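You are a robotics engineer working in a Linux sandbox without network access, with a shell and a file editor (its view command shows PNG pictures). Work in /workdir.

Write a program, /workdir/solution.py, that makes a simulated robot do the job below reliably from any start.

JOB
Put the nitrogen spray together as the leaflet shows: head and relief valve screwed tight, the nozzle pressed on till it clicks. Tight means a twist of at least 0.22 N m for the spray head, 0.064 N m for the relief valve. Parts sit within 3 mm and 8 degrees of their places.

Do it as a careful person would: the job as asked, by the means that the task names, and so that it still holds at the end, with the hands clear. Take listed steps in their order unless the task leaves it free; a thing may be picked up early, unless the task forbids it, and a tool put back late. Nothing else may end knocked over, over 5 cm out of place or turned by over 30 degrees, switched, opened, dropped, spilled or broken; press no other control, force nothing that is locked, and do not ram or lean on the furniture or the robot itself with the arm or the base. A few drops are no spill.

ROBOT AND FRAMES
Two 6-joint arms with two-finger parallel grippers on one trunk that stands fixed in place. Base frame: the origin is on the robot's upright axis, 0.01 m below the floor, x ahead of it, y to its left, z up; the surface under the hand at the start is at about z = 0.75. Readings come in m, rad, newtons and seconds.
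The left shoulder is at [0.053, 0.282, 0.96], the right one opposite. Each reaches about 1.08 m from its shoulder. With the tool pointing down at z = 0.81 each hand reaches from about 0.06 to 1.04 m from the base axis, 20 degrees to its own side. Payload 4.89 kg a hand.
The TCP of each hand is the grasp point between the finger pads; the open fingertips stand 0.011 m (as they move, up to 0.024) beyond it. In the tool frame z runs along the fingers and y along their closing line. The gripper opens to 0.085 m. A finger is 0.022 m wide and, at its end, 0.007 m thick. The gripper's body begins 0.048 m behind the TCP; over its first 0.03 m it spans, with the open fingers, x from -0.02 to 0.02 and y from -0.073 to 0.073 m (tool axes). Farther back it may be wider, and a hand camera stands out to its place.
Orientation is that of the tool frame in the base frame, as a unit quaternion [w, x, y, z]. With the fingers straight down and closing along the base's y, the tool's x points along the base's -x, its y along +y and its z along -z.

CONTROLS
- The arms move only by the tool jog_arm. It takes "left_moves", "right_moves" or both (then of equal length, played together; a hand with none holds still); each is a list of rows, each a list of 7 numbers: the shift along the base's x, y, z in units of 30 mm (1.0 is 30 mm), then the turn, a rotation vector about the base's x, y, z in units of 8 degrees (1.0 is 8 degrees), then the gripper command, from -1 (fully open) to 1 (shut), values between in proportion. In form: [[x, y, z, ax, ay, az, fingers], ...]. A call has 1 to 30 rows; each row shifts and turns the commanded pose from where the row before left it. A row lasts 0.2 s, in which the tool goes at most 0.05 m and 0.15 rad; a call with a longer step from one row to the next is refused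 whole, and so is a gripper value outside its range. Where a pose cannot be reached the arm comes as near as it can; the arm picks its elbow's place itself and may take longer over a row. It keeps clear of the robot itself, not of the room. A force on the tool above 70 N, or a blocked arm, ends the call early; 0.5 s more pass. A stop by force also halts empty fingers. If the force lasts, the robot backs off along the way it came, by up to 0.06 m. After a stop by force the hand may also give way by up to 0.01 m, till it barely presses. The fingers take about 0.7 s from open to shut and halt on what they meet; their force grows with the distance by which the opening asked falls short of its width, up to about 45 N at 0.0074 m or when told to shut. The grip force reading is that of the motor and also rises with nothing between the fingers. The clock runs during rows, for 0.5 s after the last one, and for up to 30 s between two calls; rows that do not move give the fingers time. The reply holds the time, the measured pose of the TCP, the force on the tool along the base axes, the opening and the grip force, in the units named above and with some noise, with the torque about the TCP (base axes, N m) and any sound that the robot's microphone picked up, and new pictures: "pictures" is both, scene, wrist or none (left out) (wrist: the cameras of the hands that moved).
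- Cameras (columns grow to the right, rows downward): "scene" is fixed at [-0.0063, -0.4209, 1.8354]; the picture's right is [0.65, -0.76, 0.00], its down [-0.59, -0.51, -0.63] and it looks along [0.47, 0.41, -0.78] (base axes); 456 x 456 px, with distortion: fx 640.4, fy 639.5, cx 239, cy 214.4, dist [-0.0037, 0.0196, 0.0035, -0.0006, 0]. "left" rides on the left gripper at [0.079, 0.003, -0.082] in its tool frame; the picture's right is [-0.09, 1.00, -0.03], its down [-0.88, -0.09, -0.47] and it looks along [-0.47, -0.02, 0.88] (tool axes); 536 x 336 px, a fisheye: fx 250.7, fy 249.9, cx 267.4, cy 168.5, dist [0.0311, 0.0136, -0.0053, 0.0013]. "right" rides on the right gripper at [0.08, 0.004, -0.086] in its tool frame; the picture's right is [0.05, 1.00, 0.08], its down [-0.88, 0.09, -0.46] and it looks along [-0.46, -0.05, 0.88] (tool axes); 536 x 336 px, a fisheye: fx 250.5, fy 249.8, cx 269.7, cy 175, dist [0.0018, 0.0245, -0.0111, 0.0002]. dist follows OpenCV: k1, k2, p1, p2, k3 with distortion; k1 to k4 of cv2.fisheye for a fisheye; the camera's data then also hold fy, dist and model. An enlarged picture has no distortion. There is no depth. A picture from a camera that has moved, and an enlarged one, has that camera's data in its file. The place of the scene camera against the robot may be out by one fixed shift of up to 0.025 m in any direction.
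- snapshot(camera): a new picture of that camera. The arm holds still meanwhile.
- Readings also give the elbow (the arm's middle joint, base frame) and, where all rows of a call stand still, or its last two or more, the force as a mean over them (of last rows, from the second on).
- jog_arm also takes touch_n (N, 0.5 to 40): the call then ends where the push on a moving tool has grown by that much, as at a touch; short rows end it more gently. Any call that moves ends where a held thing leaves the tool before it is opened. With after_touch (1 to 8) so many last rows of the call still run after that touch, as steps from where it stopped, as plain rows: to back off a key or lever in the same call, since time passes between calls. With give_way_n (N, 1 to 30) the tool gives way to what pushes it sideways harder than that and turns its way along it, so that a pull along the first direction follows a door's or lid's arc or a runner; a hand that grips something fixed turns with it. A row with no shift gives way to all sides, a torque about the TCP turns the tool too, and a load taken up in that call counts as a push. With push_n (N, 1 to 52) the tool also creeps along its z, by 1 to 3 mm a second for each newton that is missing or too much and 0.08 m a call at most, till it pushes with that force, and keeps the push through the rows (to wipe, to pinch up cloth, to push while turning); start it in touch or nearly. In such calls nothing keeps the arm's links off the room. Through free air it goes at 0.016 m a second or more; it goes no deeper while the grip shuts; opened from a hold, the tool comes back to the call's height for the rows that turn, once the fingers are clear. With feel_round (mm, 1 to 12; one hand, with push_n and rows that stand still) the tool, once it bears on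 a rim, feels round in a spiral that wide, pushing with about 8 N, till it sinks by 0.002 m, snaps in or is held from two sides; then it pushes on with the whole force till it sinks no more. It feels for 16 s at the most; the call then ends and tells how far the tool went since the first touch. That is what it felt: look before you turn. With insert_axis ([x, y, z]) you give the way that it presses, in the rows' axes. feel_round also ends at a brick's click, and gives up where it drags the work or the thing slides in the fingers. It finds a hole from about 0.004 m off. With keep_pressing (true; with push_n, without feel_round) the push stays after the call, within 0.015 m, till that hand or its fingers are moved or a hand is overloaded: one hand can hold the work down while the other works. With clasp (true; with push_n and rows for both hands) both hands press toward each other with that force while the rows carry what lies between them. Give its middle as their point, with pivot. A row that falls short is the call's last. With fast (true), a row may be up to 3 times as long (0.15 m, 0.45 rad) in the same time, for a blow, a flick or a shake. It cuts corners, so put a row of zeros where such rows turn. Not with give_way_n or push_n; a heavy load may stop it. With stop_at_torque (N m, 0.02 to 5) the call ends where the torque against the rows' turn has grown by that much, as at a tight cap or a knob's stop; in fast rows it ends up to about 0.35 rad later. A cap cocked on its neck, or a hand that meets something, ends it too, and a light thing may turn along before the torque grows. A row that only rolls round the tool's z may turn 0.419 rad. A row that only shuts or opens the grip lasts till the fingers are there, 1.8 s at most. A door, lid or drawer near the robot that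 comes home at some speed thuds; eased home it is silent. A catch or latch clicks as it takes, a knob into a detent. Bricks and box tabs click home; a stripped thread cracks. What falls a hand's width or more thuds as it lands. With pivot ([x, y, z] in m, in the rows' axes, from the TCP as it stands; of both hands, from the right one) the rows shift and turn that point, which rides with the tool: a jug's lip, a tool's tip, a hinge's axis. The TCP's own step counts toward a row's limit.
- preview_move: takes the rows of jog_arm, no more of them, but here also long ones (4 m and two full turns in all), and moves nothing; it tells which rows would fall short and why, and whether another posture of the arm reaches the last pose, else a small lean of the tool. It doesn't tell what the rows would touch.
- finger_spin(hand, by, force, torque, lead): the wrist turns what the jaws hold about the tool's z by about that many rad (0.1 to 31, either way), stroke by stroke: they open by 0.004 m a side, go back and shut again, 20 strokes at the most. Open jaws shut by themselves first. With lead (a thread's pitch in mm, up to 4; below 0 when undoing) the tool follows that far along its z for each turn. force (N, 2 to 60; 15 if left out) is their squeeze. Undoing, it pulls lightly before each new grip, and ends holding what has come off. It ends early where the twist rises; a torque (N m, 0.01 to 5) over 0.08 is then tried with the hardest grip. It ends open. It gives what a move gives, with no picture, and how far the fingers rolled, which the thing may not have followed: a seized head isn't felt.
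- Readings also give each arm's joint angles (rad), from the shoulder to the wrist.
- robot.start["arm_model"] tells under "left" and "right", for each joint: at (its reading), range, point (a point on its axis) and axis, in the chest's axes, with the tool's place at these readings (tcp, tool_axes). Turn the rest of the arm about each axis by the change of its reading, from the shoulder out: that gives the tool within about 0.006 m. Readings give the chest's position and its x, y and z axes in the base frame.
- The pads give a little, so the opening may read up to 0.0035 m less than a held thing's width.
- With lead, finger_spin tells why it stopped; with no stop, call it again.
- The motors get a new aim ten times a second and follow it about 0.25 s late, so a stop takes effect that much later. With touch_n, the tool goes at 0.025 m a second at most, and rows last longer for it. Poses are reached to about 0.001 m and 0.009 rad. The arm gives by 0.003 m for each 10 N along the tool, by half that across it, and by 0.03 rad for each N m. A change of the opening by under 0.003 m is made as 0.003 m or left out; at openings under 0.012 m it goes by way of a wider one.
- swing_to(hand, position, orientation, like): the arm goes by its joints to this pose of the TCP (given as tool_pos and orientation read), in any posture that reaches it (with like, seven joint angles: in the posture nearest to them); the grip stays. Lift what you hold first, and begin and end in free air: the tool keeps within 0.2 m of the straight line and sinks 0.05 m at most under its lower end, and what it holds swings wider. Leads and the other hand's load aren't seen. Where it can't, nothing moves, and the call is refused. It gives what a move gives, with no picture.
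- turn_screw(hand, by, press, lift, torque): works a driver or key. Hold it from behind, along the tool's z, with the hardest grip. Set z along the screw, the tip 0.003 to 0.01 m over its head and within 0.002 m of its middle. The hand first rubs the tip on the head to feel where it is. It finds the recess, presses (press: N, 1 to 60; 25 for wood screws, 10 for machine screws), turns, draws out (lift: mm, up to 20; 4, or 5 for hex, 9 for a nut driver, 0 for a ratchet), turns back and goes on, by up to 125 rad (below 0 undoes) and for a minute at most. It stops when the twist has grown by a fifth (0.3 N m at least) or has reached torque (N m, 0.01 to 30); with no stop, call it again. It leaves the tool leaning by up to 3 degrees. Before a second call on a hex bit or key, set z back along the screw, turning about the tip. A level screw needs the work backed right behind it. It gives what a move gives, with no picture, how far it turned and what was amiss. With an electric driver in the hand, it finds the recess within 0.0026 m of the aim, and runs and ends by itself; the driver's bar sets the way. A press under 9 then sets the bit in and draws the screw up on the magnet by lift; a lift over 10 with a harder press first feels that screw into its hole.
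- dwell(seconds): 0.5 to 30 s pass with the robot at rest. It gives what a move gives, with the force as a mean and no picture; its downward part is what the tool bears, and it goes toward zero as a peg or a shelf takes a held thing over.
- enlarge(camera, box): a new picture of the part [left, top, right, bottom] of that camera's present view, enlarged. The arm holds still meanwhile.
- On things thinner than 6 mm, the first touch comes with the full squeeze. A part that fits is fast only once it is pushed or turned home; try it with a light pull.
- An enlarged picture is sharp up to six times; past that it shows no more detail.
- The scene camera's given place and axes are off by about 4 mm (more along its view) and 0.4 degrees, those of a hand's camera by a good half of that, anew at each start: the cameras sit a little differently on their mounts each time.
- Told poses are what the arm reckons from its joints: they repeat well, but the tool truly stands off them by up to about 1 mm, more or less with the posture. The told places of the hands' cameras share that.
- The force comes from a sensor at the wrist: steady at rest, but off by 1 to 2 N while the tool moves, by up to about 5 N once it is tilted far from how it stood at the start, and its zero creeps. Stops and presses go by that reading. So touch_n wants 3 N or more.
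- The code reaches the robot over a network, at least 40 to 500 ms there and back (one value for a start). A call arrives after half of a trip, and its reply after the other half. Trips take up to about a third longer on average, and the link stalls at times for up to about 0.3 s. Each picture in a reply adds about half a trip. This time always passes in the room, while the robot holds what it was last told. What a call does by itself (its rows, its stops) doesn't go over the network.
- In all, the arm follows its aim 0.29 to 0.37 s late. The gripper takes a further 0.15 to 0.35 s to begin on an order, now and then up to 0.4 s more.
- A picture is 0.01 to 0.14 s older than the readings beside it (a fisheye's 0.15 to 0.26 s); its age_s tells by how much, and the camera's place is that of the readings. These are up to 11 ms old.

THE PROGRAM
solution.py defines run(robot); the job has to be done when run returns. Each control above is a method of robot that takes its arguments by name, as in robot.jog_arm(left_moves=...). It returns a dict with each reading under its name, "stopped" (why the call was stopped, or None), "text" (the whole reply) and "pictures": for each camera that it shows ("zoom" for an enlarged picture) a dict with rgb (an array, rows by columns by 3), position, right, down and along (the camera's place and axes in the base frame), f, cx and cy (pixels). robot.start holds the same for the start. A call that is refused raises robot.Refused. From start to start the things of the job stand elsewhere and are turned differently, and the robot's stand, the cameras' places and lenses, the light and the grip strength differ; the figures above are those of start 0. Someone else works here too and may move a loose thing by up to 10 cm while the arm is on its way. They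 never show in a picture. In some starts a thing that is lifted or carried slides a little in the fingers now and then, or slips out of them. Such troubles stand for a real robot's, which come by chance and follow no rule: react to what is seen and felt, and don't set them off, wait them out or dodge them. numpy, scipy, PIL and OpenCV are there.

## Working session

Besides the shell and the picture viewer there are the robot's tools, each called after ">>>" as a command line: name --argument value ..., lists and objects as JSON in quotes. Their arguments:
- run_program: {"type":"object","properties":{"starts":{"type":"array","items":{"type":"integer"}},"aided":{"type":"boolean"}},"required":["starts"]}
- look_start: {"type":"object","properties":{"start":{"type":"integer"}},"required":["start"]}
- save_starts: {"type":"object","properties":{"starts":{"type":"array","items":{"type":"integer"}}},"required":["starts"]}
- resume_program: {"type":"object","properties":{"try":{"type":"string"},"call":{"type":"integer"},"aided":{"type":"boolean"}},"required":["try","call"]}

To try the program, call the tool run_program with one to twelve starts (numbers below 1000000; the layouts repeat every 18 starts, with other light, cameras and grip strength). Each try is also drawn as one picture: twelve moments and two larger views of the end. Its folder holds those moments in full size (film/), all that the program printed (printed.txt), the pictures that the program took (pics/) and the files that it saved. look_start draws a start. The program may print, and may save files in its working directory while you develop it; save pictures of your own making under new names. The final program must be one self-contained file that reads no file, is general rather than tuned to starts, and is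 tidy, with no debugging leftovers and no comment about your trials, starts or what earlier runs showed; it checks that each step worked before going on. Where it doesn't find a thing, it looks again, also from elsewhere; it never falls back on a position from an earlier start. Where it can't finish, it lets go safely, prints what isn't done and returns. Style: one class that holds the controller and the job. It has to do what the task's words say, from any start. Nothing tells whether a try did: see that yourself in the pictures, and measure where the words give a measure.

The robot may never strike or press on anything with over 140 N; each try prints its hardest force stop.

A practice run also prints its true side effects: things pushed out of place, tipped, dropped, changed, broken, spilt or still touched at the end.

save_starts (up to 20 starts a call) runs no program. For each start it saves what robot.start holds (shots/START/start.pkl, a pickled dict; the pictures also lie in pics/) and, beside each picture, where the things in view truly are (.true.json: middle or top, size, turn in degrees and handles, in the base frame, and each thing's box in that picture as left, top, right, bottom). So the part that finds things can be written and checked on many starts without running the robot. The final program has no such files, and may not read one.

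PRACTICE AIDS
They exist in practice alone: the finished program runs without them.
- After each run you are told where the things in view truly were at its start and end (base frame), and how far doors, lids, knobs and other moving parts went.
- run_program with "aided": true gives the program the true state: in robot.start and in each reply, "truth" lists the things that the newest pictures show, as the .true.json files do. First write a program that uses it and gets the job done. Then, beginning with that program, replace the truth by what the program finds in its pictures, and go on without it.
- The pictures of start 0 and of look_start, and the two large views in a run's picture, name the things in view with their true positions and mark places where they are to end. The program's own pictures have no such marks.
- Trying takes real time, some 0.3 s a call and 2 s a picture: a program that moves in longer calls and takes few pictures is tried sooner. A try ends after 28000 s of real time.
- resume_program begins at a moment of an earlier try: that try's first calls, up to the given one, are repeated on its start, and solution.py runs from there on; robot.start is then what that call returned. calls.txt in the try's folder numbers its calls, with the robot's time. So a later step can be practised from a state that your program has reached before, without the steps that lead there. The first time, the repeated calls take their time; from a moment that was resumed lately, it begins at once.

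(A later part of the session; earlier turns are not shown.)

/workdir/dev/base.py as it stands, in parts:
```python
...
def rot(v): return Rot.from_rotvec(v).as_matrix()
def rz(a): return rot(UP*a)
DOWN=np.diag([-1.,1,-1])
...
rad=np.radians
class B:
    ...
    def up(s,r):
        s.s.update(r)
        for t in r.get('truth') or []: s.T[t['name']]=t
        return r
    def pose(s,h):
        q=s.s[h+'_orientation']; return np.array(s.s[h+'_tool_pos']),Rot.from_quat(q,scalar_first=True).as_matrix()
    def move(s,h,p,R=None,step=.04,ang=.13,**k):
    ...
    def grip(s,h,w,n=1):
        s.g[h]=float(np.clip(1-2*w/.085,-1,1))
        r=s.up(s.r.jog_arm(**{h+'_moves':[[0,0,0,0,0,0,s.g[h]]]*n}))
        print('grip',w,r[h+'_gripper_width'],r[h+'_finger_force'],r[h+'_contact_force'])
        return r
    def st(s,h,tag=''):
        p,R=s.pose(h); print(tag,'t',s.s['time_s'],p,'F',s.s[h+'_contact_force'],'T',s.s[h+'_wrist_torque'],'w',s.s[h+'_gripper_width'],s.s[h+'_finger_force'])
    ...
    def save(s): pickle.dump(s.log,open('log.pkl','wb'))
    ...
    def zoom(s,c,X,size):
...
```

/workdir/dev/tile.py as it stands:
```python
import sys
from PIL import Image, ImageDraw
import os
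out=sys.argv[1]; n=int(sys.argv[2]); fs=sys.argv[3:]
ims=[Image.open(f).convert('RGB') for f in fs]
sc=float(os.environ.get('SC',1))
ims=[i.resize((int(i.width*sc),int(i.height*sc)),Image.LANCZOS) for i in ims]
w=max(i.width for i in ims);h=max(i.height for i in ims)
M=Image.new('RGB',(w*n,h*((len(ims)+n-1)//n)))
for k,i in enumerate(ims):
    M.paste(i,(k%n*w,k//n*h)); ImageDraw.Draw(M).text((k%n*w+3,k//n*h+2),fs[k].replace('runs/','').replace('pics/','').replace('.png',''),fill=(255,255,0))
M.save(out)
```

View /workdir/view/a.png

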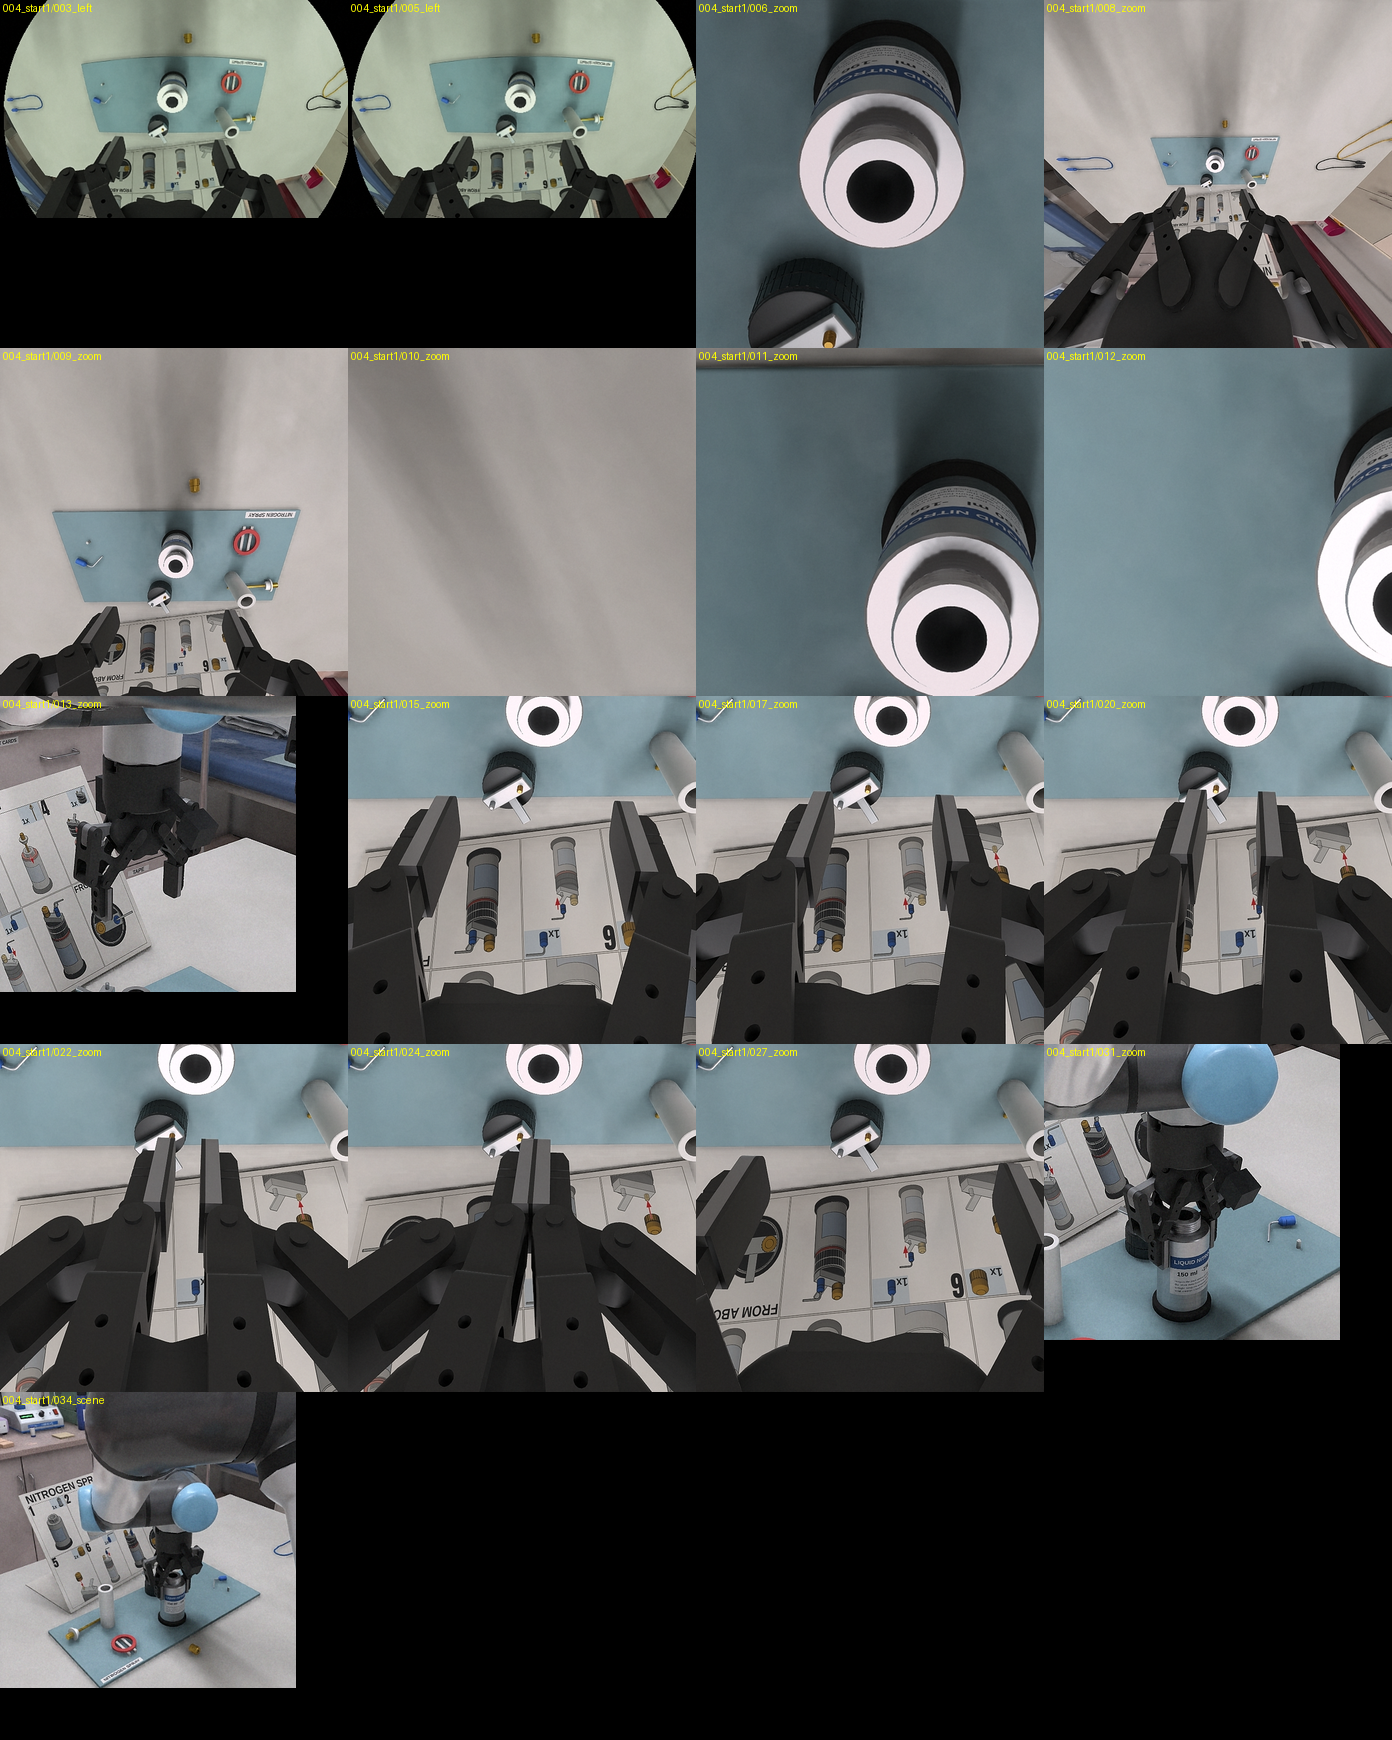

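```bash
cd /workdir; cat > dev/e2.py <<'E'
def run(robot):
    b=B(robot); h='left'
    c=np.array(b.T['spray canister']['centre']); top=c.copy(); top[2]=b.T['spray canister']['foot_top_z'][1]; zb=b.T['spray canister']['foot_top_z'][0]
    ring=np.array(b.T['sealing ring']['centre'])
    h='right'
    p=np.array([.68,-.11,zb+.04])
    b.move(h,p+[0,0,.2],rz(1.57)@DOWN); b.move(h,p)
    for w in (.085,.06,.04,.02,.008,0):
        b.grip(h,w); b.move(h,p-[0,0,.04],step=.002,touch_n=4); b.st(h,'touch'); print('  tip',b.pose(h)[0][2]-zb); b.move(h,p)
    for d in ([.0003,0,0],[.0003,0,0],[.0003,0,0],[.001,0,0],[-.001,0,0],[-.001,0,0],[0,.0005,0],[0,.0005,0],[0,-.0005,0],[0,-.0005,0],[0,0,.0005],[0,0,-.0005],[0,0,-.0005],[0,0,0],[0,0,0]):
        p0=b.pose(h)[0]; b.move(h,p0+d); print(d,(b.pose(h)[0]-p0)*1000)
    b.grip(h,.085)
    b.move(h,p+[0,0,.2]); b.move(h,[.62,-.15,.93],rot([rad(35),0,0])@rz(1.57)@DOWN)
    b.zoom(h,top,.15)
    h='left'
    b.move(h,top+[0,0,.1],rz(1.57)@DOWN); b.move(h,top-[0,0,.02]); b.grip(h,0)
    b.up(robot.dwell(seconds=1)); b.st(h)
    b.move(h,top-[0,0,.015]); b.up(robot.dwell(seconds=1)); b.st(h,'lifted')
    b.move(h,top-[0,0,.02])
    for n,sg in ((5,1),(10,-1),(20,1),(30,-1)):
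        r=b.up(robot.jog_arm(left_moves=[[0,0,0,0,0,0,1]]*5+[[0,0,0,0,0,.2*sg,1]]*5,push_n=n)); b.st(h,f'push{n}'); print(r['stopped'], r['text'].split('time_s')[0])
    b.move(h,top-[0,0,.02]); b.grip(h,.085); b.up(robot.dwell(seconds=1)); b.st(h)
    b.move(h,top+[0,0,.1])
    b.move(h,ring+[0,0,.2],rz(rad(3))@DOWN); b.zoom(h,ring,.1); b.grip(h,.07)
    b.move(h,ring+[0,0,.015]); b.zoom(h,ring,.1)
    for w in (.056,.052,.049,.046):
        b.grip(h,w); b.zoom(h,ring,.1)
    b.grip(h,.056); b.grip(h,.050)
    b.move(h,ring+[0,0,.15]); b.zoom(h,b.pose(h)[0]-[0,0,.015],.1); print(b.T['sealing ring'])
    c=np.array(b.T['spray canister']['centre']); top[:2]=c[:2]
    b.move(h,top+[0,0,.035],rz(1.57)@DOWN); b.zoom(h,top,.1);b.zoom('right',top,.12)
    b.move(h,top+[0,0,-.005],touch_n=4,step=.002); b.st(h); b.zoom(h,top,.1);b.zoom('right',top,.12)
    b.grip(h,.07); b.move(h,top+[0,0,.1]);b.zoom('right',top,.12); print(b.T['sealing ring'])
    b.save()
E
cat dev/base.py dev/e2.py > solution.py
```

```text
(no output)
```

>>> run_program --starts '[1]' --aided true

```text
start 1: the program ran to its end; ended at 120 s after 82 calls; force stops 0; side effects: none; picture: runs/005_start1/film.png
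truly, at the start (base frame, m): sealing ring middle [0.61, 0.147, 0.751], turned -96.0 degrees; dip tube middle [0.711, 0.182, 0.75], turned -170.0 degrees; spray head middle [0.738, -0.026, 0.767], turned -54.0 degrees; relief valve middle [0.516, 0.036, 0.742], turned 8.0 degrees; spray nozzle middle [0.661, -0.179, 0.745], turned 153.0 degrees; spray canister middle [0.624, 0.007, 0.798], turned -87.0 degrees; blue lead middle [0.681, -0.508, 0.736]; nitrogen spray board middle [0.662, 0.009, 0.785], turned -87.0 degrees; black lead middle [0.644, 0.521, 0.736]
truly, at the end (base frame, m): sealing ring middle [0.622, 0.007, 0.842], turned -9.0 degrees; dip tube middle [0.705, 0.181, 0.75], turned -171.0 degrees; spray head middle [0.738, -0.026, 0.767], turned -54.0 degrees; relief valve middle [0.516, 0.036, 0.742], turned 8.0 degrees; spray nozzle middle [0.661, -0.179, 0.745], turned 153.0 degrees; spray canister middle [0.622, 0.008, 0.798], turned -88.0 degrees; nitrogen spray board middle [0.662, 0.009, 0.785], turned -87.0 degrees; nitrogen spray leaflet middle [0.915, -0.002, 0.862], turned -79.0 degrees; blue lead middle [0.681, -0.508, 0.736]
the tool got
touch t 32.2 [ 0.6799 -0.1101  0.7648] F [-0.1, 1.0, 2.0] T [-0.12, 0.0, 0.0] w 0.0084 0.0
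  tip 0.023800000000000043
grip 0 0.0 32.2 [-1.0, 0.0, 0.5]
STOP stopped in row 10 (right hand): the force on the tool changed by as much as was asked; the commanded pose now lies on the row's line, as far along as the tool got
touch t 37.4 [ 0.6802 -0.1098  0.7643] F [-0.7, 0.2, 1.4] T [-0.01, -0.14, 0.0] w 0.0 33.7
  tip 0.023299999999999987
[0.0003, 0, 0] [ 0.   0.  -0.1]
[0.0003, 0, 0] [ 0.7 -0.7 -0.2]
[0.0003, 0, 0] [0.6 0.8 0.2]
[0.001, 0, 0] [ 0.6 -0.9 -0.3]
[-0.001, 0, 0] [-0.8  1.   0.3]
[-0.001, 0, 0] [-1.4 -0.2  0. ]
[0, 0.0005, 0] [0. 0. 0.]
[0, 0.0005, 0] [0.7 1.  0. ]
[0, -0.0005, 0] [-0.7 -1.2 -0.2]
[0, -0.0005, 0] [ 0.1 -0.1  0.1]
[0, 0, 0.0005] [-0.3  0.4  0.8]
[0, 0, -0.0005] [ 0.4 -0.2 -0.8]
[0, 0, -0.0005] [0. 0. 0.]
[0, 0, 0] [0. 0. 0.]
[0, 0, 0] [0. 0. 0.]
grip 0.085 0.0852 0.1 [-0.6, -0.3, 0.4]
grip 0 0.054 40.2 [-0.1, 0.2, 0.2]
 t 68.6 [0.6239 0.0083 0.8351] F [0.0, 0.1, 0.0] T [-0.06, -0.01, 0.0] w 0.054 40.3
lifted t 71.3 [0.6242 0.007  0.8394] F [0.1, 0.1, -3.1] T [-0.03, 0.03, 0.0] w 0.054 40.5
push5 t 75.1 [0.6236 0.0067 0.8349] F [-0.7, 0.8, 4.9] T [0.05, 0.27, -0.04] w 0.054 39.7
None 
push10 t 77.9 [0.6246 0.0061 0.8348] F [1.4, -1.0, 9.3] T [-0.02, 0.23, 0.08] w 0.054 39.5
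None 
push20 t 80.7 [0.6252 0.0057 0.8326] F [-1.0, 0.5, 18.2] T [0.05, 0.15, -0.57] w 0.0536 39.0
None 
push30 t 83.5 [0.6251 0.0055 0.8188] F [-1.8, 0.0, 22.2] T [-0.03, 0.14, 0.6] w 0.054 41.5
None 
grip 0.085 0.0852 0.0 [0.1, 0.3, -0.4]
 t 87.9 [0.6227 0.0078 0.8244] F [0.0, 0.5, 0.0] T [-0.08, -0.01, -0.02] w 0.0852 0.0
grip 0.07 0.0704 0.0 [0.8, 0.9, -0.1]
grip 0.056 0.0564 0.0 [0.1, -0.1, 0.2]
grip 0.052 0.0524 0.0 [-0.1, -0.3, -0.1]
grip 0.049 0.0496 0.6 [0.0, -0.1, 0.1]
grip 0.046 0.0468 0.6 [-0.3, 0.1, 0.3]
grip 0.056 0.0564 0.0 [0.0, 0.0, 0.2]
grip 0.05 0.0508 0.1 [0.0, 0.0, 0.4]
{'name': 'sealing ring', 'centre': [0.61, 0.147, 0.885], 'size': [0.052, 0.052, 0.005], 'yaw': -96.0, 'tilt': 0, 'foot_top_z': [0.883, 0.888]}
STOP stopped in row 17 (left hand): the force on the tool changed by as much as was asked; the commanded pose now lies on the row's line, as far along as the tool got
 t 115.8 [0.6221 0.0069 0.861 ] F [-0.5, 0.7, 1.2] T [-0.1, -0.08, 0.0] w 0.0516 3.7
grip 0.07 0.07 0.1 [-0.3, 0.4, 0.1]
{'name': 'sealing ring', 'centre': [0.622, 0.007, 0.842], 'size': [0.052, 0.052, 0.005], 'yaw': -9.0, 'tilt': 0, 'foot_top_z': [0.84, 0.845]}
```

```bash
cd /workdir; d=$(ls -d runs/* | tail -1); head -45 $d/printed.txt | cut -c1-250;  SC=0.65 python3 dev/tile.py view/a.png 4 $(ls $d/pics/*zoom.png)
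```

```text
grip 0.085 0.0852 0.0 [-0.4, 0.2, 0.6]
STOP stopped in row 19 (right hand): the force on the tool changed by as much as was asked; the commanded pose now lies on the row's line, as far along as the tool got
touch t 10.5 [ 0.6797 -0.11    0.7511] F [-0.7, -0.2, 1.9] T [0.04, -0.04, 0.0] w 0.0852 0.0
  tip 0.010099999999999998
grip 0.06 0.0604 0.1 [-0.7, 0.0, -0.2]
STOP stopped in row 14 (right hand): the force on the tool changed by as much as was asked; the commanded pose now lies on the row's line, as far along as the tool got
touch t 16.5 [ 0.68   -0.1101  0.7593] F [-0.7, 0.2, 1.2] T [-0.01, -0.09, -0.01] w 0.0604 0.1
  tip 0.018299999999999983
grip 0.04 0.0404 0.1 [-0.1, -0.6, 0.4]
STOP stopped in row 12 (right hand): the force on the tool changed by as much as was asked; the commanded pose now lies on the row's line, as far along as the tool got
touch t 21.9 [ 0.6799 -0.1096  0.7629] F [-1.6, 0.6, 1.9] T [-0.1, -0.18, 0.01] w 0.04 0.1
  tip 0.02190000000000003
grip 0.02 0.0204 0.0 [-0.1, 0.5, 0.1]
STOP stopped in row 10 (right hand): the force on the tool changed by as much as was asked; the commanded pose now lies on the row's line, as far along as the tool got
touch t 27.1 [ 0.6799 -0.11    0.7645] F [0.0, -0.1, 1.9] T [0.06, 0.01, 0.01] w 0.02 0.1
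  tip 0.023499999999999965
grip 0.008 0.0084 0.1 [0.0, 0.1, 0.5]
STOP stopped in row 11 (right hand): the force on the tool changed by as much as was asked; the commanded pose now lies on the row's line, as far along as the tool got
touch t 32.2 [ 0.6799 -0.1101  0.7648] F [-0.1, 1.0, 2.0] T [-0.12, 0.0, 0.0] w 0.0084 0.0
  tip 0.023800000000000043
grip 0 0.0 32.2 [-1.0, 0.0, 0.5]
STOP stopped in row 10 (right hand): the force on the tool changed by as much as was asked; the commanded pose now lies on the row's line, as far along as the tool got
touch t 37.4 [ 0.6802 -0.1098  0.7643] F [-0.7, 0.2, 1.4] T [-0.01, -0.14, 0.0] w 0.0 33.7
  tip 0.023299999999999987
[0.0003, 0, 0] [ 0.   0.  -0.1]
[0.0003, 0, 0] [ 0.7 -0.7 -0.2]
[0.0003, 0, 0] [0.6 0.8 0.2]
[0.001, 0, 0] [ 0.6 -0.9 -0.3]
[-0.001, 0, 0] [-0.8  1.   0.3]
[-0.001, 0, 0] [-1.4 -0.2  0. ]
[0, 0.0005, 0] [0. 0. 0.]
[0, 0.0005, 0] [0.7 1.  0. ]
[0, -0.0005, 0] [-0.7 -1.2 -0.2]
[0, -0.0005, 0] [ 0.1 -0.1  0.1]
[0, 0, 0.0005] [-0.3  0.4  0.8]
[0, 0, -0.0005] [ 0.4 -0.2 -0.8]
[0, 0, -0.0005] [0. 0. 0.]
[0, 0, 0] [0. 0. 0.]
[0, 0, 0] [0. 0. 0.]
grip 0.085 0.0852 0.1 [-0.6, -0.3, 0.4]
grip 0 0.054 40.2 [-0.1, 0.2, 0.2]
 t 68.6 [0.6239 0.0083 0.8351] F [0.0, 0.1, 0.0] T [-0.06, -0.01, 0.0] w 0.054 40.3
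lifted t 71.3 [0.6242 0.007  0.8394] F [0.1, 0.1, -3.1] T [-0.03, 0.03, 0.0] w 0.054 40.5
push5 t 75.1 [0.6236 0.0067 0.8349] F [-0.7, 0.8, 4.9] T [0.05, 0.27, -0.04] w 0.054 39.7
None 
```

View /workdir/view/a.png

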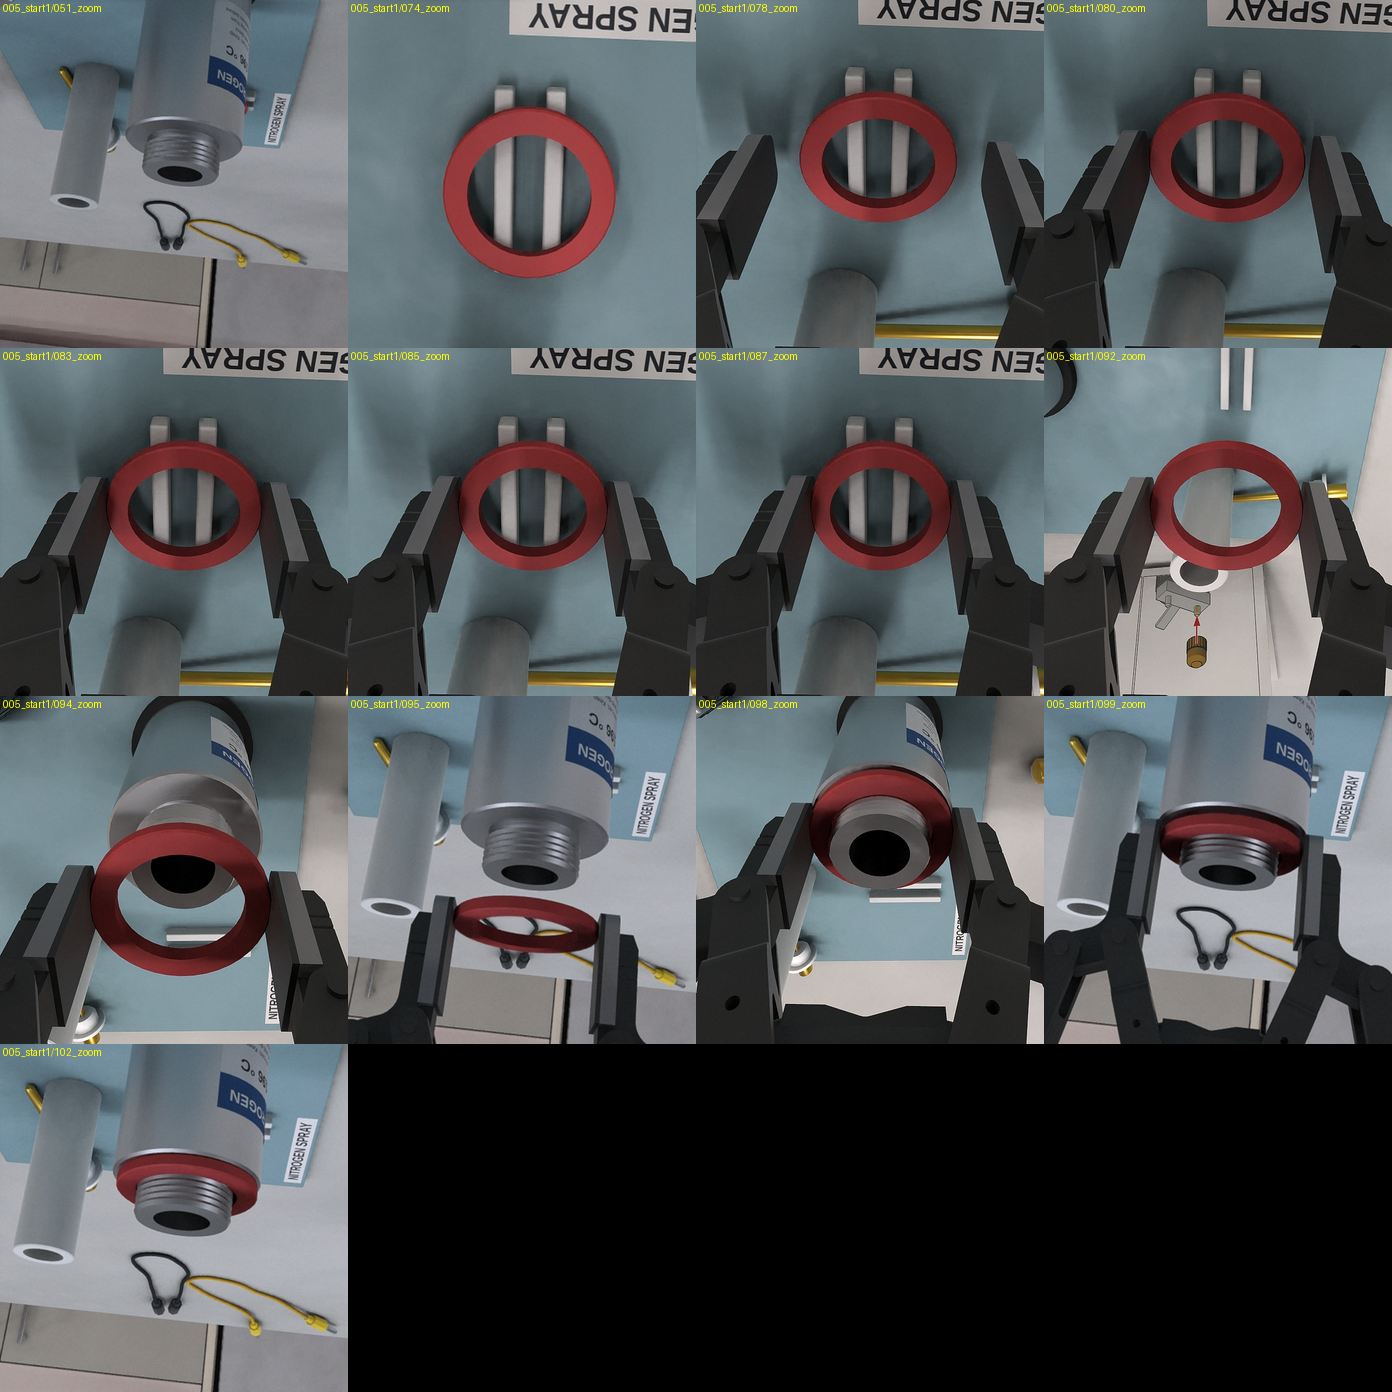

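```bash
cd /workdir; python3 - <<'E'
import pickle, numpy as np
from PIL import Image
ims=[pickle.load(open(f'shots/{s}/start.pkl','rb'))['pictures'][c]['rgb'] for s in range(18) for c in (['left'] if s%2 else ['right'])]
rows=[np.hstack(ims[r*3:r*3+3]) for r in range(6)]
Image.fromarray(np.vstack(rows)).resize((1206,1512),Image.LANCZOS).save('view/a.png')
E
```

```text
(no output)
```

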